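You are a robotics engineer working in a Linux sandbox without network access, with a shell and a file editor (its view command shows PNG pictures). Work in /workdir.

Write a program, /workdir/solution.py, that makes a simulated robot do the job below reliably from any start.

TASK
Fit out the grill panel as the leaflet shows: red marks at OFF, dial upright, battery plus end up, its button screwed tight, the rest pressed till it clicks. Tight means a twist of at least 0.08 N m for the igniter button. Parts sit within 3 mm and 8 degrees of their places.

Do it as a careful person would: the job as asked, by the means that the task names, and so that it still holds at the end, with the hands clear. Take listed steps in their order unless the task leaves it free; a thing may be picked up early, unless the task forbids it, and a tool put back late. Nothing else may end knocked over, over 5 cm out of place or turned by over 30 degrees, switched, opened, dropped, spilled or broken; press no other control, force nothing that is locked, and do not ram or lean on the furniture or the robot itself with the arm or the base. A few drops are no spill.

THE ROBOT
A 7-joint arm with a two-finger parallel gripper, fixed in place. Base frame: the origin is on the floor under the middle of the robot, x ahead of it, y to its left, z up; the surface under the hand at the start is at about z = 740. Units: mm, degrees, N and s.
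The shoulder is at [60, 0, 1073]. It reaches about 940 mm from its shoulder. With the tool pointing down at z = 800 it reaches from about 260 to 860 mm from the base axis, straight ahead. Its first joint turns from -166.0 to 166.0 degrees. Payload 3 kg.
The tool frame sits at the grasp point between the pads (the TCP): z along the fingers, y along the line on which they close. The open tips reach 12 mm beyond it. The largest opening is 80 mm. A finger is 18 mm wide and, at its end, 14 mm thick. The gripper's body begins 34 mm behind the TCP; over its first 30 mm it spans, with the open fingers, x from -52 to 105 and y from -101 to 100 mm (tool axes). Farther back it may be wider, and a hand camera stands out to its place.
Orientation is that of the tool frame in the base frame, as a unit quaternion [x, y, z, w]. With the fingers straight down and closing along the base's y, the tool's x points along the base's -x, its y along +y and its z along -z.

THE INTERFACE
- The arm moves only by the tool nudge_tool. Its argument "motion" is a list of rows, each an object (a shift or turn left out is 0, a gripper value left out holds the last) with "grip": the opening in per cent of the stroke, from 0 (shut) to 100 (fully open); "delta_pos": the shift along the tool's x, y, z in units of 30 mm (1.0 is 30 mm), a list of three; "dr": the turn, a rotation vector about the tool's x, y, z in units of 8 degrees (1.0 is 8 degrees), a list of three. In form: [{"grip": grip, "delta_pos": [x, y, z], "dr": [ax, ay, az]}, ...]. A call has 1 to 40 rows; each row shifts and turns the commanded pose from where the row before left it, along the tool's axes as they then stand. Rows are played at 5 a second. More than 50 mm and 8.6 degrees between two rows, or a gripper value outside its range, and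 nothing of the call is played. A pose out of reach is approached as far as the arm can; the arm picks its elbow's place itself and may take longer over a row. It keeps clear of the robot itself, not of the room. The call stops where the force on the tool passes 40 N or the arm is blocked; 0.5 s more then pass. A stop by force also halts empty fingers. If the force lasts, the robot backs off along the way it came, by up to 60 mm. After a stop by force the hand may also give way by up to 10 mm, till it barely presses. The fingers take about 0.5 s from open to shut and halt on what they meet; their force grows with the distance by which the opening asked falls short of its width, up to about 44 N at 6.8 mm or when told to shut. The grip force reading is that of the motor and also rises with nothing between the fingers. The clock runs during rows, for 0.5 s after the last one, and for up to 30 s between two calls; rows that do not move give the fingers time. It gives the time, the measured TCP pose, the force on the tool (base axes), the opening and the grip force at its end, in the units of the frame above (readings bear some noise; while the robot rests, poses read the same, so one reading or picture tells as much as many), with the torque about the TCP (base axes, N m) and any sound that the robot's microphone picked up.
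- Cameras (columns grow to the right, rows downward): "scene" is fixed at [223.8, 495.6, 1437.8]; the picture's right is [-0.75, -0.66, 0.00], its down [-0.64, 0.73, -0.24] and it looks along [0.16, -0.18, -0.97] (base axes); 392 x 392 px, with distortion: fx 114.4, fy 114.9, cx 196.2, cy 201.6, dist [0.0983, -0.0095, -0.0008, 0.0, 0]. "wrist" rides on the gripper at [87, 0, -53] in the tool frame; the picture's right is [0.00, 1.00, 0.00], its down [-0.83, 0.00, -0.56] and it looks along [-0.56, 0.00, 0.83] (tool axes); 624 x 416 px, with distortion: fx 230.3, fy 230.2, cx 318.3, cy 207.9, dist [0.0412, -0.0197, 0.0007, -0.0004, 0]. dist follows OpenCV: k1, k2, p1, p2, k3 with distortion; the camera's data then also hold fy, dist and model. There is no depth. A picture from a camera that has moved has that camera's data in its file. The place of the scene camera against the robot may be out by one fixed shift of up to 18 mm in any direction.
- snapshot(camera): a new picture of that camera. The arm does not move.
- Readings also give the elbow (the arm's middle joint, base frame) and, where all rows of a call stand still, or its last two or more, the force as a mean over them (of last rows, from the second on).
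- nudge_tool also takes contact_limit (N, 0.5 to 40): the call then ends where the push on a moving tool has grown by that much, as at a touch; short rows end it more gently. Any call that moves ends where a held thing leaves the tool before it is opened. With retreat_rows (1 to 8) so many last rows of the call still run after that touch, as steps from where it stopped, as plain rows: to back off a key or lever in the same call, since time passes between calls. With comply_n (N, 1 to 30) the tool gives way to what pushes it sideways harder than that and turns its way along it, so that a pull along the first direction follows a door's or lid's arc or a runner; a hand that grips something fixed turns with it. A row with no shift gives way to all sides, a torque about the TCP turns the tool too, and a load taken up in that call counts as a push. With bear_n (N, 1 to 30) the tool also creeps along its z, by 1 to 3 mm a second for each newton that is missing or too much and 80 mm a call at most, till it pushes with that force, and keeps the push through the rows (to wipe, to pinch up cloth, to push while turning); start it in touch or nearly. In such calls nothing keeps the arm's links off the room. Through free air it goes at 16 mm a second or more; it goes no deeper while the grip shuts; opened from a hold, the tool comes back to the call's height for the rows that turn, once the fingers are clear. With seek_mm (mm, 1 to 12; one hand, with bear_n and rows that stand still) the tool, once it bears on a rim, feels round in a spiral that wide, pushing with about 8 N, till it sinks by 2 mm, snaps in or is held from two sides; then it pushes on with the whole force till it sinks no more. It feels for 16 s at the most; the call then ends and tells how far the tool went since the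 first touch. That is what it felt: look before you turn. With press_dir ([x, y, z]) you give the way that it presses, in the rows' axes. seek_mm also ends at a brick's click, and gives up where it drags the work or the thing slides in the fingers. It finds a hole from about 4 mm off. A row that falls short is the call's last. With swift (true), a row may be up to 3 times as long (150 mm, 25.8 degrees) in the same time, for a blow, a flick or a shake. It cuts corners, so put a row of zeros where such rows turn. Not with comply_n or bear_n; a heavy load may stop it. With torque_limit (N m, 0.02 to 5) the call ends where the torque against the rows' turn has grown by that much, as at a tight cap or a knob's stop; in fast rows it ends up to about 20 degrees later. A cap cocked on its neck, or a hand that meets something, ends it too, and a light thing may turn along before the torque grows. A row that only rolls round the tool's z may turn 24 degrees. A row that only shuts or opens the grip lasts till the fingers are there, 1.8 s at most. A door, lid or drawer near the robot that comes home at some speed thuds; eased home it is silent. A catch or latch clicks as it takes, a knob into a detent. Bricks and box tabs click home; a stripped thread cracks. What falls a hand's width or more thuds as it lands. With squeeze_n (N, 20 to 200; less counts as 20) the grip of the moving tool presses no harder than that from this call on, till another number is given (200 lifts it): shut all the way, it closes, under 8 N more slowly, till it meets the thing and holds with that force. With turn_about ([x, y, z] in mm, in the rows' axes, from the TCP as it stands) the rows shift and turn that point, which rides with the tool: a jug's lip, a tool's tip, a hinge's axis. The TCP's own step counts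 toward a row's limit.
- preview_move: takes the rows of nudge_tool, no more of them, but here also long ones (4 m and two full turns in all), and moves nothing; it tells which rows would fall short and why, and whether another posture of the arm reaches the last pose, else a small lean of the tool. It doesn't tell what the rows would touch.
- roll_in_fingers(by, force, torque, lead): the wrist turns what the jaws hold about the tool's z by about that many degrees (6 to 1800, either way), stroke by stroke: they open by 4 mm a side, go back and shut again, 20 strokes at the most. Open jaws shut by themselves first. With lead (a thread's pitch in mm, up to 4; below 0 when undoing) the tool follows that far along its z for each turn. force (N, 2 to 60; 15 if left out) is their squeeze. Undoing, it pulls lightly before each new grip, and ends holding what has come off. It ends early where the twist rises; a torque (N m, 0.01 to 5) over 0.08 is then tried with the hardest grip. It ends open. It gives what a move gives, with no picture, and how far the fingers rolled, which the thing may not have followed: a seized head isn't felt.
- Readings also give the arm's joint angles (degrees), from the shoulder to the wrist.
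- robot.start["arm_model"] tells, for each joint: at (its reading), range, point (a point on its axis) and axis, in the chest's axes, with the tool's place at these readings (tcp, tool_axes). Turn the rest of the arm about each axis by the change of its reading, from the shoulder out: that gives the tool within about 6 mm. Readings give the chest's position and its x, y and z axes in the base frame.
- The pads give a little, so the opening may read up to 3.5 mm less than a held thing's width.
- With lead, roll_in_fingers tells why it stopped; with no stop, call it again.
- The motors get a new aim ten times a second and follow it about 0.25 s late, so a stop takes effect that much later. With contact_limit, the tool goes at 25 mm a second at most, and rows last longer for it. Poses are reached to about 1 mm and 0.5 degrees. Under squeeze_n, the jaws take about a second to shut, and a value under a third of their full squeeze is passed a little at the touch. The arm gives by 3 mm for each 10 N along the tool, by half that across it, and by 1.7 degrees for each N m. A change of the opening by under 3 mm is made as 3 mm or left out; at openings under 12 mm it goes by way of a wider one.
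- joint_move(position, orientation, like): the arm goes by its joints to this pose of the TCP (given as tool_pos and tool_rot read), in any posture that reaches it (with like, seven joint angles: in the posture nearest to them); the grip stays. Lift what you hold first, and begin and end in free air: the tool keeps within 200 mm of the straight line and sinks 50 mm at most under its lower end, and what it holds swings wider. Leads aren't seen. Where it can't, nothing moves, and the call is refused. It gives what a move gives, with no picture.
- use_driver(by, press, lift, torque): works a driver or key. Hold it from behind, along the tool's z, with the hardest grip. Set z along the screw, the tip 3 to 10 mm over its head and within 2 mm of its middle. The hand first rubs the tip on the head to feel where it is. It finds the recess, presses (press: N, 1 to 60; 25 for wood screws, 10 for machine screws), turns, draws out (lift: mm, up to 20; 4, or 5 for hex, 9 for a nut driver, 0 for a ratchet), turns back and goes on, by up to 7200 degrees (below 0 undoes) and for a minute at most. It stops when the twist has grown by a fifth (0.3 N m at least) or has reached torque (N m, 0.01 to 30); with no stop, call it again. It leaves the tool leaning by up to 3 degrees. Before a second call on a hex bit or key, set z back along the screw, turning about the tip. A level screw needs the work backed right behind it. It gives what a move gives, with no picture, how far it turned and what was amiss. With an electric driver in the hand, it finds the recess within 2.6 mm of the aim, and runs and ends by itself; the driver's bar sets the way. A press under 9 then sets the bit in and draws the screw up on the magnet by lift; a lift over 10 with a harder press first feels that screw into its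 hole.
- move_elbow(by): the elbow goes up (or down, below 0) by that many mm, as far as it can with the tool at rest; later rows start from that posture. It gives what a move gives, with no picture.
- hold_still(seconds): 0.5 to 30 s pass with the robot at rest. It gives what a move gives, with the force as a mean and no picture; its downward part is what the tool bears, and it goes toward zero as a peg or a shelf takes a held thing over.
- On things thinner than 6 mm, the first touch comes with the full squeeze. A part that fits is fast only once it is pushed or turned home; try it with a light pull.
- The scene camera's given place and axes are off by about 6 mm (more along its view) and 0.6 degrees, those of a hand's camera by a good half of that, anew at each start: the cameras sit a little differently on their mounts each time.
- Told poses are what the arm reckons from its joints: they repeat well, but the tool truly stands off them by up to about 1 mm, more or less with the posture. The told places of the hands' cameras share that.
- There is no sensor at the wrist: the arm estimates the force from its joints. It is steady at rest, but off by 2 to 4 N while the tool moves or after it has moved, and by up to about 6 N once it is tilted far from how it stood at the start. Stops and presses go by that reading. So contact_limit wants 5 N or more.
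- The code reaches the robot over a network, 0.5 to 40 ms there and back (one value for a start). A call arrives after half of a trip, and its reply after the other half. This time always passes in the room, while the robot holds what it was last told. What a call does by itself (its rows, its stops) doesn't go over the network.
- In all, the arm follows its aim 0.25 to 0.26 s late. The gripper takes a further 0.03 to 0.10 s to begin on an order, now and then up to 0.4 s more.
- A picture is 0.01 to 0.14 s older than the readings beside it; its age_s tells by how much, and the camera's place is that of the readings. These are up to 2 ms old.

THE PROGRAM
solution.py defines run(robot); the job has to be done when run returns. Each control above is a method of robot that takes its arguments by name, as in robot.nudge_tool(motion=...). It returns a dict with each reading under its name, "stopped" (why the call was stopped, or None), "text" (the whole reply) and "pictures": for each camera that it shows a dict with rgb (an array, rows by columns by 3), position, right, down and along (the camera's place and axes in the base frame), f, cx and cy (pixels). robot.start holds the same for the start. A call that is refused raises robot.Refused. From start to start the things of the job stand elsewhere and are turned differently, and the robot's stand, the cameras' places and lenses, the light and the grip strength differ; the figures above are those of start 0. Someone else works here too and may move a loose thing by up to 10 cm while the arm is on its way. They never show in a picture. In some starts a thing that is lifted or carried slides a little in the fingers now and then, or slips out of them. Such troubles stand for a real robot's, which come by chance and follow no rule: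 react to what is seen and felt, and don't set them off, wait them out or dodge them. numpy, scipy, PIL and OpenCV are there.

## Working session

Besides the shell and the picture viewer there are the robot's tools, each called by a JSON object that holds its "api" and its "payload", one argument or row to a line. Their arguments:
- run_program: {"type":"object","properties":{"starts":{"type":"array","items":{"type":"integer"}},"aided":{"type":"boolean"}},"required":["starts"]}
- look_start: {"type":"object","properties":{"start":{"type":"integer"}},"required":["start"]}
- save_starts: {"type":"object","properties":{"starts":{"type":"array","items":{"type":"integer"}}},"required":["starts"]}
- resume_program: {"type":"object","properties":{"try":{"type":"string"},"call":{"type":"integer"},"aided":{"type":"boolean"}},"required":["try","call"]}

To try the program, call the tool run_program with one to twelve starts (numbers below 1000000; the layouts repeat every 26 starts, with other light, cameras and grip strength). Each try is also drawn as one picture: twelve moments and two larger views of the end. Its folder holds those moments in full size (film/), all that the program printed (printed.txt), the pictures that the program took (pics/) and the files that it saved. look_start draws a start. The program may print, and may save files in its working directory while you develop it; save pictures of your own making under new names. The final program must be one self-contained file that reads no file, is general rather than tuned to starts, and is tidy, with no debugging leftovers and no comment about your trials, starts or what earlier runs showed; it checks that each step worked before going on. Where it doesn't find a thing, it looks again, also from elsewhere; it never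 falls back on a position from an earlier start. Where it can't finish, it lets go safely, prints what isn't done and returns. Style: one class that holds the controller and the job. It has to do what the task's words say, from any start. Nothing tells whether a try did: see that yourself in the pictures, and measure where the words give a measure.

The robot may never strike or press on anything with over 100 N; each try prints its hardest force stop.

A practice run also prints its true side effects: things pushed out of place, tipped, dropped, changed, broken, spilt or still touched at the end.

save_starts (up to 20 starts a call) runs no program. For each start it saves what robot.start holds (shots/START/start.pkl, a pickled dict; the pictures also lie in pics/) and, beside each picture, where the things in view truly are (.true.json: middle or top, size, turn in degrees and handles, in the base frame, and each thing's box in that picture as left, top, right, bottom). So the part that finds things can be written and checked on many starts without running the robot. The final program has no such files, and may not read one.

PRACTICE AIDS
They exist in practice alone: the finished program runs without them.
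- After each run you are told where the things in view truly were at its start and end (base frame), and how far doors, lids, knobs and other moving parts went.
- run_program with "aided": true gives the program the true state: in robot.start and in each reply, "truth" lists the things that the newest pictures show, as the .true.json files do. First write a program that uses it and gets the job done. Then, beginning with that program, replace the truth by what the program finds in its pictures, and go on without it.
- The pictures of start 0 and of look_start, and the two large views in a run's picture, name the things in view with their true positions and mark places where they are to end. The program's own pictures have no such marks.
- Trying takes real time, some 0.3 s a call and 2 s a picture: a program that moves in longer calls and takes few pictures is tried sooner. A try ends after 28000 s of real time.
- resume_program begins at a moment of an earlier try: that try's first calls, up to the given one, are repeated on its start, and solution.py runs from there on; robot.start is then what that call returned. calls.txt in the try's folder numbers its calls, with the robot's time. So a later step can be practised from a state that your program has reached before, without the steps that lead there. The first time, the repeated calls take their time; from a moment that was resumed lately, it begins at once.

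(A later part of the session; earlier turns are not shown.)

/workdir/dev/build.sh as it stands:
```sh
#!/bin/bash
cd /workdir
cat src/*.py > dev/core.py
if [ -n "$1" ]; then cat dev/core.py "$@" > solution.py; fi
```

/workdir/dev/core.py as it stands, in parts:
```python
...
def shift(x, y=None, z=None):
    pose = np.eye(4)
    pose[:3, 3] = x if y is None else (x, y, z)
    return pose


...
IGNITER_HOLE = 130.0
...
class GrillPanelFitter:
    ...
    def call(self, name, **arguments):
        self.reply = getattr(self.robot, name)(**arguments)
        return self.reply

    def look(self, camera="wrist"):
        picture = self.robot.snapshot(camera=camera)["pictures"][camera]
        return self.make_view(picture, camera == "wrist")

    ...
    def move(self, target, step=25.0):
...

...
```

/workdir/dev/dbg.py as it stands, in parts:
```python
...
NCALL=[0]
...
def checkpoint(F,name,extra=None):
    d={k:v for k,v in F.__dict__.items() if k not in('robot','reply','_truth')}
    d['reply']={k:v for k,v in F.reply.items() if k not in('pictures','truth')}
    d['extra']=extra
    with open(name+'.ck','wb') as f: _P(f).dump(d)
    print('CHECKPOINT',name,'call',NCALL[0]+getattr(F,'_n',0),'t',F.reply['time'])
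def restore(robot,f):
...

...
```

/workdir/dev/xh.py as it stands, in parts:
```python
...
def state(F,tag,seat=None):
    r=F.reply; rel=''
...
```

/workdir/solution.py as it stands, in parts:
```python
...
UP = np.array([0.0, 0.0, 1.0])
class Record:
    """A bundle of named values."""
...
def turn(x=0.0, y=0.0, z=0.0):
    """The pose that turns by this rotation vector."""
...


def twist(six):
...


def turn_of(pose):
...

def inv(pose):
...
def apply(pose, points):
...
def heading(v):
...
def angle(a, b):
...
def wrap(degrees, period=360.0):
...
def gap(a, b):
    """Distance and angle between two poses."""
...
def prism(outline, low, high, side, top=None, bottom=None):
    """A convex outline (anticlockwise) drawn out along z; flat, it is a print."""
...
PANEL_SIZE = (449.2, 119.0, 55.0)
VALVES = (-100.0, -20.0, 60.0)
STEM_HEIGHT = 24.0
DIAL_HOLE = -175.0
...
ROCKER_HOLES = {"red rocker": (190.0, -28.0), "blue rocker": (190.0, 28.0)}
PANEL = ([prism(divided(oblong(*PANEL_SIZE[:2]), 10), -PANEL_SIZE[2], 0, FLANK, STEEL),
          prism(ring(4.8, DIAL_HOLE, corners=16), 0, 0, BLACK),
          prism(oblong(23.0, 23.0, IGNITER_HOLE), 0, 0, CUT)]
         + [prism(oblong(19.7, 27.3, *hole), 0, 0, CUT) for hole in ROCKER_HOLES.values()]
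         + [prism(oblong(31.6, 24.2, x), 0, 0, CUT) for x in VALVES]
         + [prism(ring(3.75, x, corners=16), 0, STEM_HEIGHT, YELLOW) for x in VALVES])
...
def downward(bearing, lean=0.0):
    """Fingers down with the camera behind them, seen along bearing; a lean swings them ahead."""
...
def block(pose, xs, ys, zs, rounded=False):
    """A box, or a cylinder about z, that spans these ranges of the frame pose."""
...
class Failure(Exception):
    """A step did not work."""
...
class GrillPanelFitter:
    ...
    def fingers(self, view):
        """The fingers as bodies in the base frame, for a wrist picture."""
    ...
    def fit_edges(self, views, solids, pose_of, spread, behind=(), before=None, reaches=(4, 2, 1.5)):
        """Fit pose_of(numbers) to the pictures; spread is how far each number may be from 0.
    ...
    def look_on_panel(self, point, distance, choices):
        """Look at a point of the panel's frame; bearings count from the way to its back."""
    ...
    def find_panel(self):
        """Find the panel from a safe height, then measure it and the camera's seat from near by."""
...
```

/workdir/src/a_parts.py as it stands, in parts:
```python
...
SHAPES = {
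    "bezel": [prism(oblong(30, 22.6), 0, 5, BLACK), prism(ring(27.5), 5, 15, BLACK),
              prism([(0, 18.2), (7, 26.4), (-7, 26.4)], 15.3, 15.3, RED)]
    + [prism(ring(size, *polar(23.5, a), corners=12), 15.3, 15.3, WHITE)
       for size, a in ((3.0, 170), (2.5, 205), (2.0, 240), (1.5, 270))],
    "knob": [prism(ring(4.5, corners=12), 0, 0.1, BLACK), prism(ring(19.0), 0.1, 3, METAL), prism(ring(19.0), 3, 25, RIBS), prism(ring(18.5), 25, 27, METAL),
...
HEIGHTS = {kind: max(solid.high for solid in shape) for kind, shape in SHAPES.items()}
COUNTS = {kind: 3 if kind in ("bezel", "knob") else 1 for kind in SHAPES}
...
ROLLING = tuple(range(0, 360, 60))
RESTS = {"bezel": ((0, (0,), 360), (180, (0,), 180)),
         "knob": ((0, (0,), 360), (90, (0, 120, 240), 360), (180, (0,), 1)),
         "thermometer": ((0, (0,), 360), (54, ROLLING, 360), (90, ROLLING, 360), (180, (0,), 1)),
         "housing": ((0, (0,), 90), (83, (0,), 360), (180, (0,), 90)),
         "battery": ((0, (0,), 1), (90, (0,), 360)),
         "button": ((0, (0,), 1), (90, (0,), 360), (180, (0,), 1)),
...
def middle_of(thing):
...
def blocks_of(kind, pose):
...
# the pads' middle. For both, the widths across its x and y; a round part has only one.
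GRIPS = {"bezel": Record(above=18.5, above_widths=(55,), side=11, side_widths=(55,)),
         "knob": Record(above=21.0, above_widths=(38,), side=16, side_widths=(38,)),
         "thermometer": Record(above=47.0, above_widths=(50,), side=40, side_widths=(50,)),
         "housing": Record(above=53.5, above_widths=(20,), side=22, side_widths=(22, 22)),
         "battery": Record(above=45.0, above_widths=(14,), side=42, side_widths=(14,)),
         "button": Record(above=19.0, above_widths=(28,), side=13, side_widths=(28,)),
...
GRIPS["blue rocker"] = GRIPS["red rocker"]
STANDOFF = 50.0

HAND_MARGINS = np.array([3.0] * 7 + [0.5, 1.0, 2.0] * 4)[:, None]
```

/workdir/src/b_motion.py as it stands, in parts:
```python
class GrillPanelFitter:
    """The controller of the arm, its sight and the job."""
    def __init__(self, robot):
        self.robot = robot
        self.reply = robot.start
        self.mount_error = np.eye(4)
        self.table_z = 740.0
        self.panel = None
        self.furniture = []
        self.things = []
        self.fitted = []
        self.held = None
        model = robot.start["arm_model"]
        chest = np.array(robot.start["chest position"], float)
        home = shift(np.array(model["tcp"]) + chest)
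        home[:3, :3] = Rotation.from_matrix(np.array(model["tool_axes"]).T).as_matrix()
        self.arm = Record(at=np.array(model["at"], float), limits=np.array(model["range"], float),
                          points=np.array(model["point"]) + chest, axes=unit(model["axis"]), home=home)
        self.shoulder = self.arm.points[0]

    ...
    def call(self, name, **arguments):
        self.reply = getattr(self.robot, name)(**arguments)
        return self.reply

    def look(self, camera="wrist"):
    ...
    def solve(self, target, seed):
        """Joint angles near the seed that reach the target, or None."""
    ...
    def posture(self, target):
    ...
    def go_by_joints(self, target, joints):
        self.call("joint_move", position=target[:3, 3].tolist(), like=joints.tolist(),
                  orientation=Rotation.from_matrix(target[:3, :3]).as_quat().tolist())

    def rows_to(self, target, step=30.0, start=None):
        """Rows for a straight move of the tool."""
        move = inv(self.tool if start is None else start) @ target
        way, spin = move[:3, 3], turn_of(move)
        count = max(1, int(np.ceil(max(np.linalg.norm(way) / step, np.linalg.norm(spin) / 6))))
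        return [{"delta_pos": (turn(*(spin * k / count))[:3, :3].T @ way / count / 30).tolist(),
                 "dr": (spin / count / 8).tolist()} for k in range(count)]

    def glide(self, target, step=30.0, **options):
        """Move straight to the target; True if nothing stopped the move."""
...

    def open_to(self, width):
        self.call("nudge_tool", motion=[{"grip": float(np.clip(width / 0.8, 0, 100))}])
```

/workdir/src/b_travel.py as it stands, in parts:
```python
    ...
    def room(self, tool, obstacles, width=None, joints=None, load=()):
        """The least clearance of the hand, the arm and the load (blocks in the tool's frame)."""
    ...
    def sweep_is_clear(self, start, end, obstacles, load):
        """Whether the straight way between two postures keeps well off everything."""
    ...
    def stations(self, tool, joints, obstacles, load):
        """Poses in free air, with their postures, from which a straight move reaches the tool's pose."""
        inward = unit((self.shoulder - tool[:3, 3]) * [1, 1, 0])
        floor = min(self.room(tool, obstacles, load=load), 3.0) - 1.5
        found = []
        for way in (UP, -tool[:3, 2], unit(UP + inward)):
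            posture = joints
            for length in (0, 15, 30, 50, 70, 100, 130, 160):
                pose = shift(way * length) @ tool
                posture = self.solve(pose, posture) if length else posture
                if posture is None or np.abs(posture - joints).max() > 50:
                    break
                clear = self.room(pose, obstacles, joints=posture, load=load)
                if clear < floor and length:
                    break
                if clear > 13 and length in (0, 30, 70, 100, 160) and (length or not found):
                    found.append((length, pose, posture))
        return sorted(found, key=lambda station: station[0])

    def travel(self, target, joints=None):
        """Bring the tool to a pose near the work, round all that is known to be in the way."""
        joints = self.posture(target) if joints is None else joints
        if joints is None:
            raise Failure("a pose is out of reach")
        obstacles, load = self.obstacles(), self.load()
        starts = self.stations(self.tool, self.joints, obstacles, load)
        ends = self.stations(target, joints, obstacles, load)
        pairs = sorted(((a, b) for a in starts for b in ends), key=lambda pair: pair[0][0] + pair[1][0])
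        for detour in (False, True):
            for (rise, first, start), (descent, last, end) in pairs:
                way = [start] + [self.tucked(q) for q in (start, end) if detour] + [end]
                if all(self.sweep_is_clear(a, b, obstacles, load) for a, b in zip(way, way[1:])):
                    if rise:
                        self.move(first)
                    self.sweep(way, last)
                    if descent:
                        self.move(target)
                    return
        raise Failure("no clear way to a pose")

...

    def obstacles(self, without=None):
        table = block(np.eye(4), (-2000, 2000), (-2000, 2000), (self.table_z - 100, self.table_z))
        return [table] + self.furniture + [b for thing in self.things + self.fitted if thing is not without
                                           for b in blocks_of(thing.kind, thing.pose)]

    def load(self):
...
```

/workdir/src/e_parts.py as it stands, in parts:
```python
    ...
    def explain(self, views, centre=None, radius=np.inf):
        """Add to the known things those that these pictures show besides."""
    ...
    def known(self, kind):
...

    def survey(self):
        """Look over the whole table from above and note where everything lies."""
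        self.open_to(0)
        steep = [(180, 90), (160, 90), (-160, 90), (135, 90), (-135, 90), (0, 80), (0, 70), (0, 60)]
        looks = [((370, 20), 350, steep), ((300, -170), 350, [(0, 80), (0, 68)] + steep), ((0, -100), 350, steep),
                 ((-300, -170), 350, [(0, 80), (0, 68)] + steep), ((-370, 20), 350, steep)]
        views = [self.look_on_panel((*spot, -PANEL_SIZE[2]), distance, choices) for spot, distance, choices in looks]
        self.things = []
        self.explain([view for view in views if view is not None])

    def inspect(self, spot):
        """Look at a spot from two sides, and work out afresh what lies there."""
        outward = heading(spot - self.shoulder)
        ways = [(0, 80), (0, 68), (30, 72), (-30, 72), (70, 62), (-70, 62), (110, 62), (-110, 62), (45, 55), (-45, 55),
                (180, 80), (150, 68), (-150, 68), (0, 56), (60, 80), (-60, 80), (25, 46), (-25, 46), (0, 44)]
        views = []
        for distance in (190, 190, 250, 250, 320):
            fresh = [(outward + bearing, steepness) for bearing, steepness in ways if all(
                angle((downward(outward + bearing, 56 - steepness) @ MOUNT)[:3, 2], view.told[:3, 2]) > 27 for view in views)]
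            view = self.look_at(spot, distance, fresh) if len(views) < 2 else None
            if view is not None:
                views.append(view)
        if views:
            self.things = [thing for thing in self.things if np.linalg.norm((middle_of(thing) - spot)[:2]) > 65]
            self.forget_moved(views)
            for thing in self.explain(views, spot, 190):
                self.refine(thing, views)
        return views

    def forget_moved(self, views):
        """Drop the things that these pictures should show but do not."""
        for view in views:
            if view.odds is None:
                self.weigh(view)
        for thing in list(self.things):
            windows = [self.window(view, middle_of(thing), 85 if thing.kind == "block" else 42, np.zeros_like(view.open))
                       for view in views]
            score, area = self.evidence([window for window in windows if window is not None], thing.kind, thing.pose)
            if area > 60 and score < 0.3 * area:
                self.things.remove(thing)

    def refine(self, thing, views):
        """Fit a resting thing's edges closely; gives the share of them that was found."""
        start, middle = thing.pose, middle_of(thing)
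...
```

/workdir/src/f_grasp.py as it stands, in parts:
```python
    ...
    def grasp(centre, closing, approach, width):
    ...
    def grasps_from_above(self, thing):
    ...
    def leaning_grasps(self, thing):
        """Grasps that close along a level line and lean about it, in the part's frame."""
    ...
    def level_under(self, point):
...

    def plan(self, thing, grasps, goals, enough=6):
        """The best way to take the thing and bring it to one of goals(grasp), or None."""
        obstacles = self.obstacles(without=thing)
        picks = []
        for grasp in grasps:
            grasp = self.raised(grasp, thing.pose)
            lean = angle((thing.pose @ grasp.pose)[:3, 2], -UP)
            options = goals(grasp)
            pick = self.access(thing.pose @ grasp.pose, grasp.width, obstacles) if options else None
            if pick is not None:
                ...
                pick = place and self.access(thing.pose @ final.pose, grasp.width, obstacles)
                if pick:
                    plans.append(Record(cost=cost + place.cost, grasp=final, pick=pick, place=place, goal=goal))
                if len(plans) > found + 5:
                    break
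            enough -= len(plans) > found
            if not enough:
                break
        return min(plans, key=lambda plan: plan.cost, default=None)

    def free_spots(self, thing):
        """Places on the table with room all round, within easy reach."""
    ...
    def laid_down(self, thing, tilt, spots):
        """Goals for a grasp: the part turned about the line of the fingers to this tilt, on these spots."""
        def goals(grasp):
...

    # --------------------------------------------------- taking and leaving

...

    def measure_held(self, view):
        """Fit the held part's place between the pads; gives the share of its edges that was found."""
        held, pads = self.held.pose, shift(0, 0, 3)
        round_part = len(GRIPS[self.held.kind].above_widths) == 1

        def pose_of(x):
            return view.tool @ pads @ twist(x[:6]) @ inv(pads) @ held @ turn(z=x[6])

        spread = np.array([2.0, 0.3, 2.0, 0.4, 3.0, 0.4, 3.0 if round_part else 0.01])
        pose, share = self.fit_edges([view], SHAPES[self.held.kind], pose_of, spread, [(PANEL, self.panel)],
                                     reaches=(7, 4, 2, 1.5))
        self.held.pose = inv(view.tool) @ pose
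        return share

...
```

```bash
cd /workdir && cat > dev/x3.py <<'E'
def hz(F):
    T=F._truth['things'] if isinstance(F._truth,dict) else F._truth
    print('    ',[(t['name'][8:],t['centre'][2],t['foot_top_z'],t['yaw'],t['tilt']) for t in T if 'igniter' in t['name'] and abs(t['centre'][0]-567)<5])
def run(robot):
    F=restore(robot,'/workdir/runs/022_start32/touch_button.ck'); seat=F.panel@shift(IGNITER_HOLE,0,0)
    for k in range(6):
        F.call('roll_in_fingers',by=90 if k<2 else 360,force=20,torque=0.12,lead=2); state(F,'roll',seat)
        F.look(); hz(F)
        if 'twist' in F.reply['text']: break
    F.held=None; F.move(shift(0,0,50)@F.tool); F.look(); checkpoint(F,'done_button')
E
dev/build.sh dev/dbg.py dev/xh.py dev/x3.py
```

```text
(no output)
```

{"api": "resume_program", "payload": {
  "try": "022_start32",
  "call": 140,
  "aided": true
}}

```text
start 32: the program ran to its end; ended at 350 s after 12 calls; force stops 0; side effects: none; picture: runs/025_start32/film.png
truly, at the start (base frame, mm): knob bezel middle [454.0, 450.0, 747.0], turned 66.0 degrees; knob bezel middle [497.0, 261.0, 747.0], turned -89.0 degrees; knob bezel middle [671.0, 248.0, 747.0], turned 145.0 degrees; igniter battery middle [682.0, -375.0, 785.0], turned -90.0 degrees; burner knob middle [394.0, 301.0, 754.0], turned 153.0 degrees; burner knob middle [453.0, 73.0, 754.0], turned -150.0 degrees; burner knob middle [533.0, 365.0, 754.0], turned -70.0 degrees; grill thermometer middle [320.0, -195.0, 763.0], turned -95.0 degrees; igniter housing middle [642.0, -244.0, 766.0], turned -107.0 degrees; igniter button middle [607.0, -437.0, 754.0], turned -31.0 degrees; blue rocker middle [480.0, -205.0, 751.0], turned 51.0 degrees; red rocker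 middle [491.0, -497.0, 751.0], turned 16.0 degrees; leaflet middle [831.0, 0.0, 873.0], turned -90.0 degrees
truly, at the end (base frame, mm): knob bezel middle [454.0, 450.0, 747.0], turned 66.0 degrees; knob bezel middle [497.0, 261.0, 747.0], turned -89.0 degrees; burner knob middle [394.0, 301.0, 754.0], turned 153.0 degrees; burner knob middle [453.0, 73.0, 754.0], turned -150.0 degrees; burner knob middle [533.0, 365.0, 754.0], turned -70.0 degrees; grill thermometer middle [567.0, 180.0, 787.0], turned -90.0 degrees; igniter housing middle [567.0, -125.0, 786.0], turned 92.0 degrees; igniter button middle [567.0, -125.0, 814.0], turned -123.0 degrees; blue rocker middle [480.0, -205.0, 751.0], turned 51.0 degrees; red rocker middle [491.0, -497.0, 751.0], turned 16.0 degrees; parts block middle [682.0, -335.0, 759.0], turned -90.0 degrees; leaflet middle [831.0, 0.0, 873.0], turned -90.0 degrees
roll off [ 0.55 -0.51 10.9 ] [ -0.25   0.18 -30.19] F [ 0.4  0.8 -0.5] T [-0.08 -0.04  0.04] w 42.5 fingers rolled: 90.0 | strokes: 2
     [('housing', 786.0, [760.0, 812.0], 92.0, 0), ('button', 820.0, [806.0, 833.0], 141.0, 0)]
roll off [ 0.68 -1.02 10.6 ] [ -0.35   0.06 -59.96] F [1.6 0.7 1.4] T [ 0.11  0.13 -0.12] w 42.5 fingers rolled: 90.0 | strokes: 2
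     [('housing', 786.0, [760.0, 812.0], 92.0, 0), ('button', 819.0, [806.0, 833.0], 51.0, 0)]
roll off [ 0.09 -0.37  8.9 ] [ -0.35   0.4  -60.43] F [1.5 0.7 0.3] T [ 0.07  0.1  -0.1 ] w 42.2 fingers rolled: 360.0 | strokes: 3
     [('housing', 786.0, [760.0, 812.0], 92.0, 0), ('button', 817.0, [804.0, 831.0], 51.0, 0)]
roll off [ 0.09 -0.42  6.5 ] [  0.08   0.65 -60.54] F [1.  1.6 0.5] T [-0.06  0.09 -0.08] w 42.2 fingers rolled: 360.0 | strokes: 3
     [('housing', 786.0, [760.0, 812.0], 92.0, 0), ('button', 815.0, [802.0, 829.0], 51.0, 0)]
roll off [ 0.52 -0.44  5.4 ] [-0.07  0.37  4.05] F [ 2.  -0.1 -1. ] T [0.19 0.07 0.05] w 42.2 fingers rolled: 135.0 | strokes: 3 | stopped: the twist at the wrist rose to the torque asked for
     [('housing', 786.0, [760.0, 812.0], 92.0, 0), ('button', 814.0, [801.0, 828.0], -123.0, 0)]
CHECKPOINT done_button call 51 t 349.9
```

```bash
cd /workdir && cat > dev/x3.py <<'E'
def hz(F):
    T=F._truth['things'] if isinstance(F._truth,dict) else F._truth
    print('    ',[(t['name'][8:],t['centre'][2],t['foot_top_z'],t['yaw'],t['tilt']) for t in T if 'igniter' in t['name'] and abs(t['centre'][0]-567)<5])
def run(robot):
    F=restore(robot,'/workdir/runs/022_start32/touch_button.ck'); seat=F.panel@shift(IGNITER_HOLE,0,0)
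    for tq in (0.12,0.16,0.2,0.3,0.45,0.7):
        F.call('roll_in_fingers',by=40,force=20,torque=tq,lead=2); state(F,f'roll{tq}',seat)
        F.look(); hz(F)
E
dev/build.sh dev/dbg.py dev/xh.py dev/x3.py; tail -4 runs/025_start32/calls.txt
```

```text
149 348.9 s roll_in_fingers
150 349.0 s snapshot
151 349.9 s nudge_tool
152 349.9 s snapshot
```

{"api": "resume_program", "payload": {
  "try": "025_start32",
  "call": 150,
  "aided": true
}}

```text
start 32: the program ran to its end; ended at 423 s after 12 calls; force stops 0; side effects: none; picture: runs/026_start32/film.png
truly, at the start (base frame, mm): knob bezel middle [454.0, 450.0, 747.0], turned 66.0 degrees; knob bezel middle [497.0, 261.0, 747.0], turned -89.0 degrees; knob bezel middle [671.0, 248.0, 747.0], turned 145.0 degrees; igniter battery middle [682.0, -375.0, 785.0], turned -90.0 degrees; burner knob middle [394.0, 301.0, 754.0], turned 153.0 degrees; burner knob middle [453.0, 73.0, 754.0], turned -150.0 degrees; burner knob middle [533.0, 365.0, 754.0], turned -70.0 degrees; grill thermometer middle [320.0, -195.0, 763.0], turned -95.0 degrees; igniter housing middle [642.0, -244.0, 766.0], turned -107.0 degrees; igniter button middle [607.0, -437.0, 754.0], turned -31.0 degrees; blue rocker middle [480.0, -205.0, 751.0], turned 51.0 degrees; red rocker middle [491.0, -497.0, 751.0], turned 16.0 degrees; leaflet middle [831.0, 0.0, 873.0], turned -90.0 degrees
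truly, at the end (base frame, mm): knob bezel middle [454.0, 450.0, 747.0], turned 66.0 degrees; knob bezel middle [497.0, 261.0, 747.0], turned -89.0 degrees; burner knob middle [394.0, 301.0, 754.0], turned 153.0 degrees; burner knob middle [453.0, 73.0, 754.0], turned -150.0 degrees; burner knob middle [533.0, 365.0, 754.0], turned -70.0 degrees; grill thermometer middle [567.0, 180.0, 787.0], turned -90.0 degrees; igniter housing middle [567.0, -125.0, 786.0], turned 92.0 degrees; igniter button middle [567.0, -125.0, 814.0], turned -129.0 degrees; blue rocker middle [480.0, -205.0, 751.0], turned 51.0 degrees; red rocker middle [491.0, -497.0, 751.0], turned 16.0 degrees; parts block middle [682.0, -335.0, 759.0], turned -90.0 degrees; leaflet middle [831.0, 0.0, 873.0], turned -90.0 degrees
roll0.12 off [ 0.42 -0.6   5.6 ] [-0.23  0.37  0.88] F [2.2 1.2 0.3] T [ 0.08  0.22 -0.03] w 42.2 fingers rolled: 2.0 | strokes: 2 | stopped: the twist at the wrist rose to the torque asked for
     [('housing', 786.0, [760.0, 812.0], 92.0, 0), ('button', 814.0, [801.0, 828.0], -126.0, 0)]
roll0.16 off [ 0.31 -0.62  5.5 ] [-0.21  0.39 -7.79] F [2.  1.3 0.1] T [-0.05  0.11 -0.03] w 43.0 fingers rolled: 2.0 | strokes: 2 | stopped: the twist at the wrist rose to the torque asked for
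     [('housing', 786.0, [760.0, 812.0], 92.0, 0), ('button', 814.0, [801.0, 828.0], -127.0, 0)]
roll0.2 off [ 0.53 -0.66  5.5 ] [ -0.28   0.32 -13.48] F [1.3 0.9 1.2] T [-0.05  0.09  0.06] w 42.2 fingers rolled: 2.0 | strokes: 2 | stopped: the twist at the wrist rose to the torque asked for
     [('housing', 786.0, [760.0, 812.0], 92.0, 0), ('button', 814.0, [801.0, 828.0], -129.0, 0)]
roll0.3 off [-0.73  0.43  5.6 ] [ -0.04   0.38 -48.61] F [-0.7  0.6  0.7] T [-0.02 -0.2   0.1 ] w 42.5 fingers rolled: 27.0 | strokes: 2 | stopped: the twist at the wrist rose to the torque asked for
     [('housing', 786.0, [760.0, 812.0], 92.0, 0), ('button', 814.0, [801.0, 828.0], -128.0, 0)]
roll0.45 off [-0.4  -0.25  5.6 ] [ -0.07   0.35 -33.63] F [-0.4  1.5  0.3] T [ 0.06 -0.18  0.11] w 42.2 fingers rolled: 40.0 | strokes: 1
     [('housing', 786.0, [760.0, 812.0], 92.0, 0), ('button', 814.0, [801.0, 828.0], -129.0, 0)]
roll0.7 off [-0.02 -0.47  5.5 ] [ -0.28   0.15 -12.52] F [-0.5  0.8 -0.4] T [-0.03 -0.06 -0.01] w 42.0 fingers rolled: 40.0 | strokes: 2
     [('housing', 786.0, [760.0, 812.0], 92.0, 0), ('button', 814.0, [801.0, 828.0], -129.0, 0)]
```

```bash
cd /workdir && python3 - <<'E'
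import re
def sub(f,a,b,n=1):
    s=open(f).read(); assert a in s,(f,a); open(f,'w').write(s.replace(a,b,n))

# ---- tables
sub('src/a_parts.py','RESTS = {"bezel": ((0, (0,), 360), (180, (0,), 180)),','RESTS = {"bezel": ((0, (0,), 360), (90, ROLLING, 360), (180, (0,), 180)),')
sub('src/a_parts.py','GRIPS = {"bezel": Record(above=18.5,','GRIPS = {"bezel": Record(above=20.5,')
sub('src/a_parts.py','"battery": Record(above=45.0, above_widths=(14,), side=42,','"battery": Record(above=51.0, above_widths=(14,), side=45,')
sub('src/a_parts.py','STANDOFF = 50.0\n','''STANDOFF = 50.0
TIP = 12.7

# How a part sits in the panel: the level of its lower end at home, where the hand leaves it
# and where it would meet a rim; the turns that are right; how far the hand may lean on it.
SEATS = {"bezel": Record(home=-5.0, left=-5.0, rim=0.0, yaws=(0,), lean=0),
         "knob": Record(home=10.0, left=10.0, rim=STEM_HEIGHT, yaws=(0,), lean=0),
         "thermometer": Record(home=-31.0, left=-31.0, rim=0.0, yaws=(0,), lean=36),
         "housing": Record(home=-35.0, left=-35.0, rim=0.0, yaws=(0, 90, 180, 270), lean=0),
         "battery": Record(home=-30.0, left=-18.0, rim=17.0, yaws=range(0, 360, 30), lean=50),
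         "button": Record(home=5.5, left=11.5, rim=17.0, yaws=range(0, 360, 30), lean=0),
         "red rocker": Record(home=-18.0, left=-18.0, rim=0.0, yaws=(0, 180), lean=0)}
SEATS["blue rocker"] = SEATS["red rocker"]
STEPS = ([(kind, (x, 0.0)) for kind in ("bezel", "knob") for x in VALVES] + [("thermometer", (DIAL_HOLE, 0.0))]
         + [(kind, (IGNITER_HOLE, 0.0)) for kind in ("housing", "battery", "button")] + list(ROCKER_HOLES.items()))
THREAD_PITCH = 2.0
TIGHT = 0.2

# Where the table is looked over from: spots in the panel's frame, and ways to look at them.
FROM_BEHIND = [(180, 90), (160, 90), (-160, 90), (135, 90), (-135, 90), (0, 80), (0, 70), (0, 60)]
FROM_FRONT = [(0, 80), (0, 68)] + FROM_BEHIND
FROM_MIDDLE = [[(side * bearing, steepness) for steepness in (70, 58, 48) for bearing in (70, 45, 100, 20)]
               for side in (-1, 1)]
SURVEYS = ([((370, 20), 350, FROM_BEHIND), ((300, -170), 350, FROM_FRONT), ((0, -100), 350, FROM_BEHIND),
            ((-300, -170), 350, FROM_FRONT), ((-370, 20), 350, FROM_BEHIND)],
           [((-420, -150), 300, FROM_MIDDLE[1]), ((-380, 130), 300, FROM_MIDDLE[1]), ((-130, -190), 300, FROM_MIDDLE[0]),
            ((-100, 90), 260, FROM_FRONT), ((100, 90), 260, FROM_FRONT), ((130, -190), 300, FROM_MIDDLE[1]),
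            ((380, 130), 300, FROM_MIDDLE[0]), ((420, -150), 300, FROM_MIDDLE[0])])
''')

# ---- controller
sub('src/b_motion.py','''        self.fitted = []
        self.held = None
''','''        self.gone = []
        self.fitted = []
        self.held = None
        self.sounds = ""
''')
sub('src/b_motion.py','''        self.reply = getattr(self.robot, name)(**arguments)
        return self.reply
''','''        """Use one of the robot's controls, note what is heard, and watch the hold on the part."""
        try:
            self.reply = getattr(self.robot, name)(**arguments)
        except self.robot.Refused as refusal:
            raise Failure(f"a move was refused: {refusal}") from refusal
        self.sounds += "".join(line for line in self.reply["text"].splitlines() if line.startswith("heard"))
        if self.held is not None and self.width < self.held.width - 5:
            self.gone.insert(0, Record(kind=self.held.kind, pose=self.tool @ self.held.pose))
            self.held = None
            raise Failure(f"the {self.gone[0].kind} slipped out of the fingers")
        return self.reply
''')
sub('src/b_motion.py','''                  orientation=Rotation.from_matrix(target[:3, :3]).as_quat().tolist())
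''','''                  orientation=Rotation.from_matrix(target[:3, :3]).as_quat().tolist())
        if gap(self.tool, target)[0] > 10:
            raise Failure(f"the hand did not get to its place: {self.reply['stopped']}")
''')
sub('src/b_motion.py','''    def rows_to(self, target, step=30.0, start=None):
        """Rows for a straight move of the tool."""
        move = inv(self.tool if start is None else start) @ target''','''    def rows_to(self, target, step):
        """Rows for a straight move of the tool."""
        move = inv(self.tool) @ target''')
sub('src/b_motion.py','''    def open_to(self''','''    def close_in(self, target, way, distances, contact_limit):
        """Near the target in stages, from the side way; each takes out the error left by the last."""
        return all(self.glide(shift(way * distance) @ target, 4.0, contact_limit=contact_limit) for distance in distances)

    def bear(self, force, rows=6, **options):
        """Push straight down with this force."""
        self.call("nudge_tool", motion=[{}] * rows, bear_n=force, press_dir=(-self.tool[2, :3]).tolist(), **options)

    def open_to(self''')

# ---- travel keeps over the loose parts
sub('src/b_travel.py','''                if clear > 13 and length in''','''                clear = min(clear, self.room(pose, [self.layer(LOW_FLIGHT)], load=load))
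                if clear > 13 and length in''')
sub('src/b_travel.py','''if all(self.sweep_is_clear(a, b, obstacles, load) for''','''if all(self.sweep_is_clear(a, b, obstacles + [self.layer(LOW_FLIGHT)], load) for''')
sub('src/b_travel.py','''    def obstacles(self, without=None):
        table = block(np.eye(4), (-2000, 2000), (-2000, 2000), (self.table_z - 100, self.table_z))
        return [table] + self.furniture + [b for thing in self.things + self.fitted if thing is not without
                                           for b in blocks_of(thing.kind, thing.pose)]
''','''    def layer(self, height):
        """The table and the air over it up to this height."""
        return block(np.eye(4), (-2000, 2000), (-2000, 2000), (self.table_z - 1000, self.table_z + height))

    def obstacles(self, without=None):
        """Blocks for all that is known to be in the way, the table first."""
        return [self.layer(0)] + self.furniture + [b for thing in self.things + self.fitted if thing is not without
                                                   for b in blocks_of(thing.kind, thing.pose)]
''')
sub('src/a_parts.py','TIP = 12.7\n','TIP = 12.7\nLOW_FLIGHT = 35.0\n')

# ---- survey
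s=open('src/e_parts.py').read()
a=s.index('    def survey(self)'); b=s.index('    def inspect(')
s=s[:a]+'''    def survey(self, looks):
        """Look over the whole table from above and note where everything lies."""
        self.open_to(0)
        views = [self.look_on_panel((*spot, -PANEL_SIZE[2]), distance, choices) for spot, distance, choices in looks]
        views = [view for view in views if view is not None]
        self.forget_moved(views)
        self.explain(views)

'''+s[b:]
s=s.replace('''                self.things.remove(thing)

    def refine''','''                self.things.remove(thing)
                self.gone.insert(0, thing)

    def refine''')
s=s.replace('''        """Look at a spot from two sides, and work out afresh what lies there."""''','''        """Look at a spot from two sides, and work out afresh what lies there; gives those things."""''')
s=s.replace('''        if views:
            self.things = [thing for thing in self.things if np.linalg.norm((middle_of(thing) - spot)[:2]) > 65]
            self.forget_moved(views)
            for thing in self.explain(views, spot, 190):
                self.refine(thing, views)
        return views
''','''        if not views:
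            return []
        near = [thing for thing in self.things if np.linalg.norm((middle_of(thing) - spot)[:2]) < 65]
        self.things = [thing for thing in self.things if thing not in near]
        self.gone += near
        self.forget_moved(views)
        found = self.explain(views, spot, 190)
        for thing in found:
            self.refine(thing, views)
        return [thing for thing in found if np.linalg.norm((middle_of(thing) - spot)[:2]) < 65]
''')
s+='''    def leads(self, kind):
        """Things that are, were or may be of this kind, the likeliest first."""
        def is_surplus(other):
            return len(self.known(other)) + sum(thing.kind == other for thing in self.fitted) > COUNTS[other]

        def awkwardness(thing):
            return abs(np.linalg.norm((middle_of(thing) - self.shoulder)[:2]) - 520) + 3 * thing.tilt

        return (sorted(self.known(kind), key=awkwardness) + [thing for thing in self.gone if thing.kind == kind][:3]
                + sorted((thing for thing in self.things if is_surplus(thing.kind)), key=lambda thing: -thing.tilt))

    def find(self, kind):
        """A loose thing of this kind, just measured from near by."""
        tried = []
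        for looks in SURVEYS[::-1] + (None,):
            for _ in range(10):
                spots = [middle_of(thing) for thing in self.leads(kind)]
                spots = [spot for spot in spots if all(np.linalg.norm((spot - other)[:2]) > 20 for other in tried)]
                if not spots:
                    break
                tried.append(np.r_[spots[0][:2], min(spots[0][2], self.level_under(spots[0]) + 40)])
                found = [thing for thing in self.inspect(tried[-1]) if thing.kind == kind]
                if found:
                    return min(found, key=lambda thing: np.linalg.norm(middle_of(thing) - tried[-1]))
            if looks:
                self.survey(looks)
                tried = []
        return None

'''
open('src/e_parts.py','w').write(s)

# ---- grasping
s=open('src/f_grasp.py').read()
s=s.replace('''    def plan(self, thing, grasps, goals, enough=6):
        """The best way to take the thing and bring it to one of goals(grasp), or None."""''','''    def plans(self, thing, grasps, goals, enough=6):
        """Ways to take the thing and bring it to one of goals(grasp), the best first."""''')
s=s.replace("        return min(plans, key=lambda plan: plan.cost, default=None)","        return sorted(plans, key=lambda plan: plan.cost)")
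a=s.index('    # --------------------------------------------------- taking and leaving')
s=s[:a]+'''    def plan_fitting(self, thing, seats):
        """The best way to bring the thing straight to one of its seats, or None."""
        most = SEATS[thing.kind].lean
        plans = self.plans(thing, self.grasps_from_above(thing), lambda grasp: seats) if thing.tilt < 1 else []
        if most and not plans:
            grasps = [grasp for grasp in self.leaning_grasps(thing) if angle(grasp.pose[:3, 2], -UP) < most]
            plans = self.plans(thing, grasps, lambda grasp: seats)
        return plans[0] if plans else None

    def plan_staging(self, thing, seats, ahead=2):
        """The best way to set the thing down so that it can be fitted from there, in a move or two."""
        spots, grasps = self.free_spots(thing), self.leaning_grasps(thing)
        tilts = [tilt for tilt, _, _ in RESTS[thing.kind] if thing.tilt - 100 < tilt < thing.tilt + 60]
        for tilt in tilts:
            if thing.kind == "thermometer" and tilt == 0 or tilt >= thing.tilt and ahead < 2:
                continue
            tried = []
            for plan in self.plans(thing, grasps, self.laid_down(thing, tilt, spots), enough=4):
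                if len(tried) < 6 and all(gap(plan.goal, goal)[1] > 30 for goal in tried):
                    tried.append(plan.goal)
                    plan.tilt, now = tilt, (thing.pose, thing.tilt)
                    thing.pose, thing.tilt = plan.goal, tilt
                    useful = not tilt or self.plan_fitting(thing, seats) or ahead and self.plan_staging(thing, seats, ahead - 1)
                    thing.pose, thing.tilt = now
                    if useful:
                        return plan
        return None

    # --------------------------------------------------- taking and leaving

    def pick(self, thing, plan):
        """Take the thing as planned, after a last look, and lift it."""
        self.open_to(plan.pick.opening)
        back = plan.pick.tool @ shift(0, 0, -STANDOFF)
        self.travel(back, self.solve(back, plan.pick.joints))
        view = self.look()
        self.forget_moved([view])
        self.explain([view], middle_of(thing), 110)
        before = thing.pose
        if thing in self.things:
            self.refine(thing, [view])
        tool = thing.pose @ plan.grasp.pose
        if thing not in self.things or gap(before, thing.pose)[0] > 4:
            raise Failure(f"the {thing.kind} is no longer where it was")
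        if self.room(tool, self.obstacles(without=thing)[1:]) < -1:
            raise Failure(f"something has come too near the {thing.kind}")
        if not self.close_in(tool, -tool[:3, 2], (22, 8, 0), 10):
            self.move(back)
            raise Failure(f"the fingers met something on the way to the {thing.kind}")
        pose = inv(self.tool) @ thing.pose
        self.open_to(0)
        if abs(self.width + 1 - plan.grasp.width) > 3.5:
            self.open_to(plan.pick.opening)
            self.move(back)
            raise Failure(f"the {thing.kind} was missed")
        self.things.remove(thing)
        off = apply(pose, UP * GRIPS[thing.kind].side)[1]
        self.held = Record(kind=thing.kind, pose=shift(0, -off, 0) @ pose, width=self.width,
                           origin=Record(goal=thing.pose, tilt=thing.tilt, place=plan.pick))
        self.move(shift(0, 0, 35) @ self.tool, 8)

    def holding_at(self, pose):
        """The tool's pose that has the held part at this pose."""
        return pose @ inv(self.held.pose)

    def carry(self, pose, joints):
        tool = self.holding_at(pose)
        self.travel(tool, self.solve(tool, joints))

    def let_go(self, opening):
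        """Open the fingers and draw them back; gives the part as it was left."""
        thing = Record(kind=self.held.kind, pose=self.tool @ self.held.pose)
        self.held = None
        self.open_to(opening)
        self.move(self.tool @ shift(0, 0, -STANDOFF), 12)
        return thing

    def set_down(self, plan):
        """Put the held part on the table as planned, once the spot is seen to be free."""
        self.carry(shift(0, 0, 35) @ plan.goal, plan.place.joints)
        self.close_in(self.holding_at(plan.goal), UP, (12, -6), 6)
        thing = self.let_go(plan.place.opening)
        self.things.append(Record(kind=thing.kind, pose=plan.goal, tilt=plan.tilt, rolls=False, score=0.0))

'''
open('src/f_grasp.py','w').write(s)
E
cat > src/g_job.py <<'E'
    # ------------------------------------------------------------- fitting

    def mounted(self):
        """The panel and what is fitted to it, as bodies, the lowest first."""
        bodies = [(PANEL, self.panel)]
        for thing in self.fitted:
            bodies.append((showing(thing.kind), thing.pose))
        return bodies

    def measure_held(self, view, sure_of_height):
        """Fit the held part's place between the pads, which it may have slid in."""
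        held, shape = view.tool @ self.held.pose, SHAPES[self.held.kind]
        pads = shift(apply(view.tool, [0, 0, 3])) @ turn(z=heading(view.tool[:3, 1]) - 90)
        spin = 6.0 if len(GRIPS[self.held.kind].above_widths) == 1 else 0.3

        def pose_of(x):
            return pads @ twist(x[:6]) @ inv(pads) @ held @ turn(z=x[6])

        tight, loose = (self.fit_edges([view], shape, pose_of, np.array([side, 0.3, height, 0.2, pitch, 0.01, spin]),
                                       self.mounted(), reaches=reaches)
                        for side, height, pitch, reaches in ((0.15, 0.03, 0.1, (4, 2, 1.5)),
                                                             (3.0, 0.03 if sure_of_height else 1.0, 2.0, (12, 7, 4, 2, 1.5))))
        pose, _ = loose if loose[1] > tight[1] + (0.05 if sure_of_height else 0.2) else tight
        self.held.pose = inv(view.tool) @ pose
        return tight, loose

    def panel_error(self, view, seat):
        """How far the panel stands, round a seat, from where the arm in this posture reckons it."""
        near = [solid for solid in PANEL[1:] if solid.high == 0] + PANEL[:1]
        hiding = self.mounted()[1:] + [(PANEL[-len(VALVES):], self.panel)]
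        hiding += [(SHAPES[self.held.kind], view.tool @ self.held.pose)] + self.fingers(view)
        pose, _ = self.fit_edges([view], PANEL[:-len(VALVES)], lambda x: shift(x) @ self.panel, np.array([0.2, 0.2, 0.1]),
                                 before=hiding, reaches=(3, 1.5))
        return pose @ inv(self.panel)

    def height_over(self, seat):
        return (self.tool @ self.held.pose)[2, 3] - seat[2, 3]

    def enter(self, plan):
        """Bring the held part into its place, as far as it goes under a light push."""
        kind = self.held.kind
        rim = SEATS[kind].rim - SEATS[kind].left
        hover = shift(0, 0, rim + (32 if kind == "bezel" else 22))
        self.carry(hover @ plan.goal, plan.place.joints)
        for attempt, yaw in enumerate((0, 0, 3, -3, 0)):
            view = self.look()
            self.measure_held(view, attempt > 0)
            seat = self.panel_error(view, plan.goal) @ plan.goal @ turn(z=yaw)
            tool = self.holding_at(seat)
            self.glide(hover @ tool, 8)
            depth = 0 if kind == "battery" else -4
            self.close_in(tool, UP, (rim + 13, rim + 7, rim + 2.5, depth), 8)
            if self.height_over(seat) > rim - 2.5:
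                met = self.height_over(seat)
                self.bear(12, seek_mm=3 + min(attempt, 2))
                if self.height_over(seat) > met - 1.8:
                    self.bear(4)
                    self.held.pose = inv(self.tool) @ shift(0, 0, rim - met) @ self.tool @ self.held.pose
                    self.move(hover @ self.holding_at(seat), 8)
                    continue
            return seat
        raise Failure(f"the {kind} did not go into its place")

    def press(self):
        """Push down, harder and harder, till it clicks; True if the click was heard."""
        self.sounds = ""
        for force in (15, 23, 30):
            self.bear(force, 8)
        self.bear(6)
        return "snap" in self.sounds

    def press_with_tips(self, thing, joints):
        """Press on top of a part with the finger tips; gives how far its top stands too high."""
        top = apply(thing.pose, [0, 0, HEIGHTS[thing.kind]])
        opening = 22 if thing.kind == "bezel" else 0
        obstacles = self.obstacles(without=thing)
        tools = [shift(top + UP * TIP) @ downward(bearing) for bearing in range(0, 360, 30)]
        ways = [(gap(tool, self.tool)[1], tool) for tool in tools if self.room(tool, obstacles, opening) > 3]
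        for _, tool in sorted(ways, key=lambda way: way[0]):
            above = shift(0, 0, 35) @ tool
            if self.posture(above) is not None:
                self.open_to(opening)
                self.travel(above)
                self.close_in(tool, UP, (10, -5), 8)
                self.press()
                height = self.tool[2, 3] - tool[2, 3]
                self.move(above)
                return height
        raise Failure(f"the {thing.kind} cannot be reached to press it")

    def screw(self):
        """Screw the held button down till it is tight, and see that the housing stays home."""
        self.held = None
        self.tighten(1440)
        self.open_to(0)
        self.press()
        self.tighten(90)
        self.move(self.tool @ shift(0, 0, -STANDOFF), 12)

    def tighten(self, by):
        for _ in range(2):
            self.call("roll_in_fingers", by=by, force=20, torque=TIGHT, lead=THREAD_PITCH)
            if "twist" in (self.reply["stopped"] or ""):
                return
        raise Failure("the button does not come tight")

    def check(self, thing):
        """Look at a fitted part; gives its pose as seen and the share of its edges that was found."""
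        view, seat = self.look(), thing.pose
        behind = [(shape, pose) for shape, pose in self.mounted() if pose is not seat]
        return self.fit_edges([view], showing(thing.kind), lambda x: seat @ twist(x), np.array([0.2, 0.2, 2, 0.3, 0.3, 8]),
                              behind, reaches=(7, 4, 2, 1.5))

    def fit(self, thing, plan):
        """Take a part, put it in and make it fast."""
        kind = thing.kind
        self.pick(thing, plan)
        self.sounds = ""
        self.enter(plan)
        fitted = Record(kind=kind, pose=plan.goal @ shift(0, 0, SEATS[kind].home - SEATS[kind].left))
        if kind == "button":
            self.screw()
        elif kind == "battery":
            self.let_go(plan.place.opening)
        else:
            clicked = "snap" in self.sounds
            clicked |= self.press()
            self.let_go(plan.place.opening)
        self.fitted.append(fitted)
        pose, share = self.check(fitted)
        if kind not in ("button", "battery") and not clicked:
            self.press_with_tips(fitted, plan.place.joints)

    # ------------------------------------------------------------- the job

    def recover(self):
        """After a mishap: put back what is held and lift the hand off the work."""
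        if self.held is not None:
            self.set_down(self.held.origin)

    def do_step(self, kind, place):
        """Fit one part, turning it over first where that is needed; gives what stopped that, if anything."""
        seats = [self.panel @ shift(*place, SEATS[kind].left) @ turn(z=yaw) for yaw in SEATS[kind].yaws]
        trouble = "it could not be brought into a good grip"
        for _ in range(10):
            try:
                self.recover()
                thing = self.find(kind)
                if thing is None:
                    return "it was not found"
                plan = self.plan_fitting(thing, seats)
                if plan is not None:
                    self.fit(thing, plan)
                    return None
                plan = self.plan_staging(thing, seats)
                if plan is None:
                    raise Failure(f"there is no way to take the {kind}")
                self.pick(thing, plan)
                self.set_down(plan)
            except Failure as failure:
                trouble = self.note(failure)
        return trouble

    def note(self, failure):
        return str(failure)

    def run(self):
        self.find_panel()
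        self.survey(SURVEYS[0])
        for kind, place in STEPS:
            trouble = self.do_step(kind, place)
            if trouble:
                print(f"Not done: the {kind}: {trouble}")


def run(robot):
    GrillPanelFitter(robot).run()
E
cat >> src/a_parts.py <<'E'

E
python3 - <<'E'
s=open('/workdir/src/a_parts.py').read()
s=s.rstrip('\n')+'''


def showing(kind):
    """The shape of a fitted part, less what is hidden in the panel or the housing."""
    level = (SEATS[kind].rim if kind == "battery" else 0) - SEATS[kind].home
    return [prism(solid.outline, max(solid.low, level), solid.high, solid.side, solid.top)
            for solid in SHAPES[kind] if solid.high > level + 0.1]
'''
open('/workdir/src/a_parts.py','w').write(s)
E
cat > dev/trace.py <<'E'


# ---- tracing
def _T(F):
    T=getattr(F,'_truth',None)
    return (T['things'] if isinstance(T,dict) else T) or []
_NAMES={'bezel':'knob bezel','knob':'burner knob','thermometer':'grill thermometer','housing':'igniter housing','button':'igniter button','battery':'igniter battery'}
def terr(F,kind,pose):
    c=apply(pose,[0,0,HEIGHTS[kind]/2]); T=[t for t in _T(F) if t['name']==_NAMES.get(kind,kind)]
    if not T: return ''
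    t=min(T,key=lambda t:np.linalg.norm(c-t['centre']))
    per={'housing':90,'red rocker':180,'blue rocker':180,'battery':1,'button':1}.get(kind,360)
    return f"[err {np.round(c-t['centre'],1)} yaw {wrap(heading(pose[:3,0])-t['yaw'],per):.1f} tilt {t['tilt']}]"
def _wrap(name,after,before=None):
    f=getattr(GrillPanelFitter,name)
    def g(self,*a,**k):
        t0=time.time(); b=before(self,*a) if before else None
        r=f(self,*a,**k); self._dt=time.time()-t0; self._b=b
        m=after(self,r,*a)
        if m: print(m,flush=True)
        return r
    setattr(GrillPanelFitter,name,g)
def _rel(F,seat):
    d=inv(seat)@F.tool@F.held.pose; return f"{np.round(d[:3,3],1)}"
def _lean(t): return round(angle(t[:3,2],-UP))
def _plan(F,r,*a):
    if len(a)>2: return None
    return None if r is None else f"  plan c={r.cost:.1f} lean {_lean(r.pick.tool)}->{_lean(r.place.tool)} open {r.pick.opening}/{r.place.opening} to {getattr(r,'tilt','seat')} ({F._dt:.0f}s)"
_wrap('survey',lambda F,r,*a:'survey '+' '.join(f"{t.kind}{t.tilt or ''}" for t in F.things))
_wrap('do_step',lambda F,r,k,p:f"=== {k} {r or 'done'} t={F.reply['time']:.0f} call={NCALL[0]+F._n}",lambda F,k,p:checkpoint(F,'step%d'%STEPS.index((k,p))))
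_wrap('find',lambda F,r,k:r and f"  found {k} tilt {r.tilt} r={np.linalg.norm((middle_of(r)-F.shoulder)[:2]):.0f} pic{F._n} {terr(F,k,r.pose)}")
_wrap('plan_fitting',_plan); _wrap('plan_staging',_plan)
_wrap('pick',lambda F,r,th,p:f"  picked w={F.width} {terr(F,th.kind,th.pose)}")
def _mh(F,r,v,s):
    o=[]
    for pose,sh in r:
        d=inv(F._b)@inv(v.tool)@pose; o.append(f"{sh:.2f} {np.round(F._b[:3,:3]@d[:3,3],1)} {np.round(turn_of(d),1)}")
    return f"  held pic{F._n} tight {o[0]} loose {o[1]} {terr(F,F.held.kind,v.tool@F.held.pose)}"
_wrap('measure_held',_mh,lambda F,*a:F.held.pose.copy())
_wrap('panel_error',lambda F,r,*a:f"  panel {np.round(r[:3,3],1)}")
def _ci(F,r,tool,way,d,lim):
    if way is UP: return f"  lowered {r} off {np.round((F.tool[:3,3]-tool[:3,3]),1)} F={F.reply['force']}"
    if not r: return f"  approach stopped {np.round((F.tool[:3,3]-tool[:3,3]),1)} F={F.reply['force']}"
_wrap('close_in',_ci)
_wrap('bear',lambda F,r,n,*a:f"    bear{n} moved {np.round(F.tool[:3,3]-F._b,1)} Fz={F.reply['force'][2]} {(F.reply['stopped'] or '')[:50]}",lambda F,*a:F.tool[:3,3])
_wrap('press_with_tips',lambda F,r,*a:f"  tips: top high by {r:.1f}")
_wrap('tighten',lambda F,r,*a:f"  rolled {F.reply.get('fingers rolled')} z={F.tool[2,3]-F._b:.1f}",lambda F,*a:F.tool[2,3])
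_wrap('check',lambda F,r,th:f"  check pic{F._n} {r[1]:.2f} {np.round((inv(th.pose)@r[0])[:3,3],1)} {np.round(turn_of(inv(th.pose)@r[0]),1)} seat{terr(F,th.kind,th.pose)}")
_wrap('note',lambda F,r,*a:f"  !! {r} (pic{F._n} call {NCALL[0]+F._n})")
E
sed -i "s/print('CHECKPOINT',name,'call',NCALL\[0\]+getattr(F,'_n',0),'t',F.reply\['time'\])/name.startswith('step') or print('CHECKPOINT',name,'call',NCALL[0]+getattr(F,'_n',0),'t',F.reply['time'])/" dev/dbg.py
dev/build.sh dev/dbg.py dev/trace.py && python3 -c "import runpy; runpy.run_path('solution.py')"
```

```text
(no output)
```

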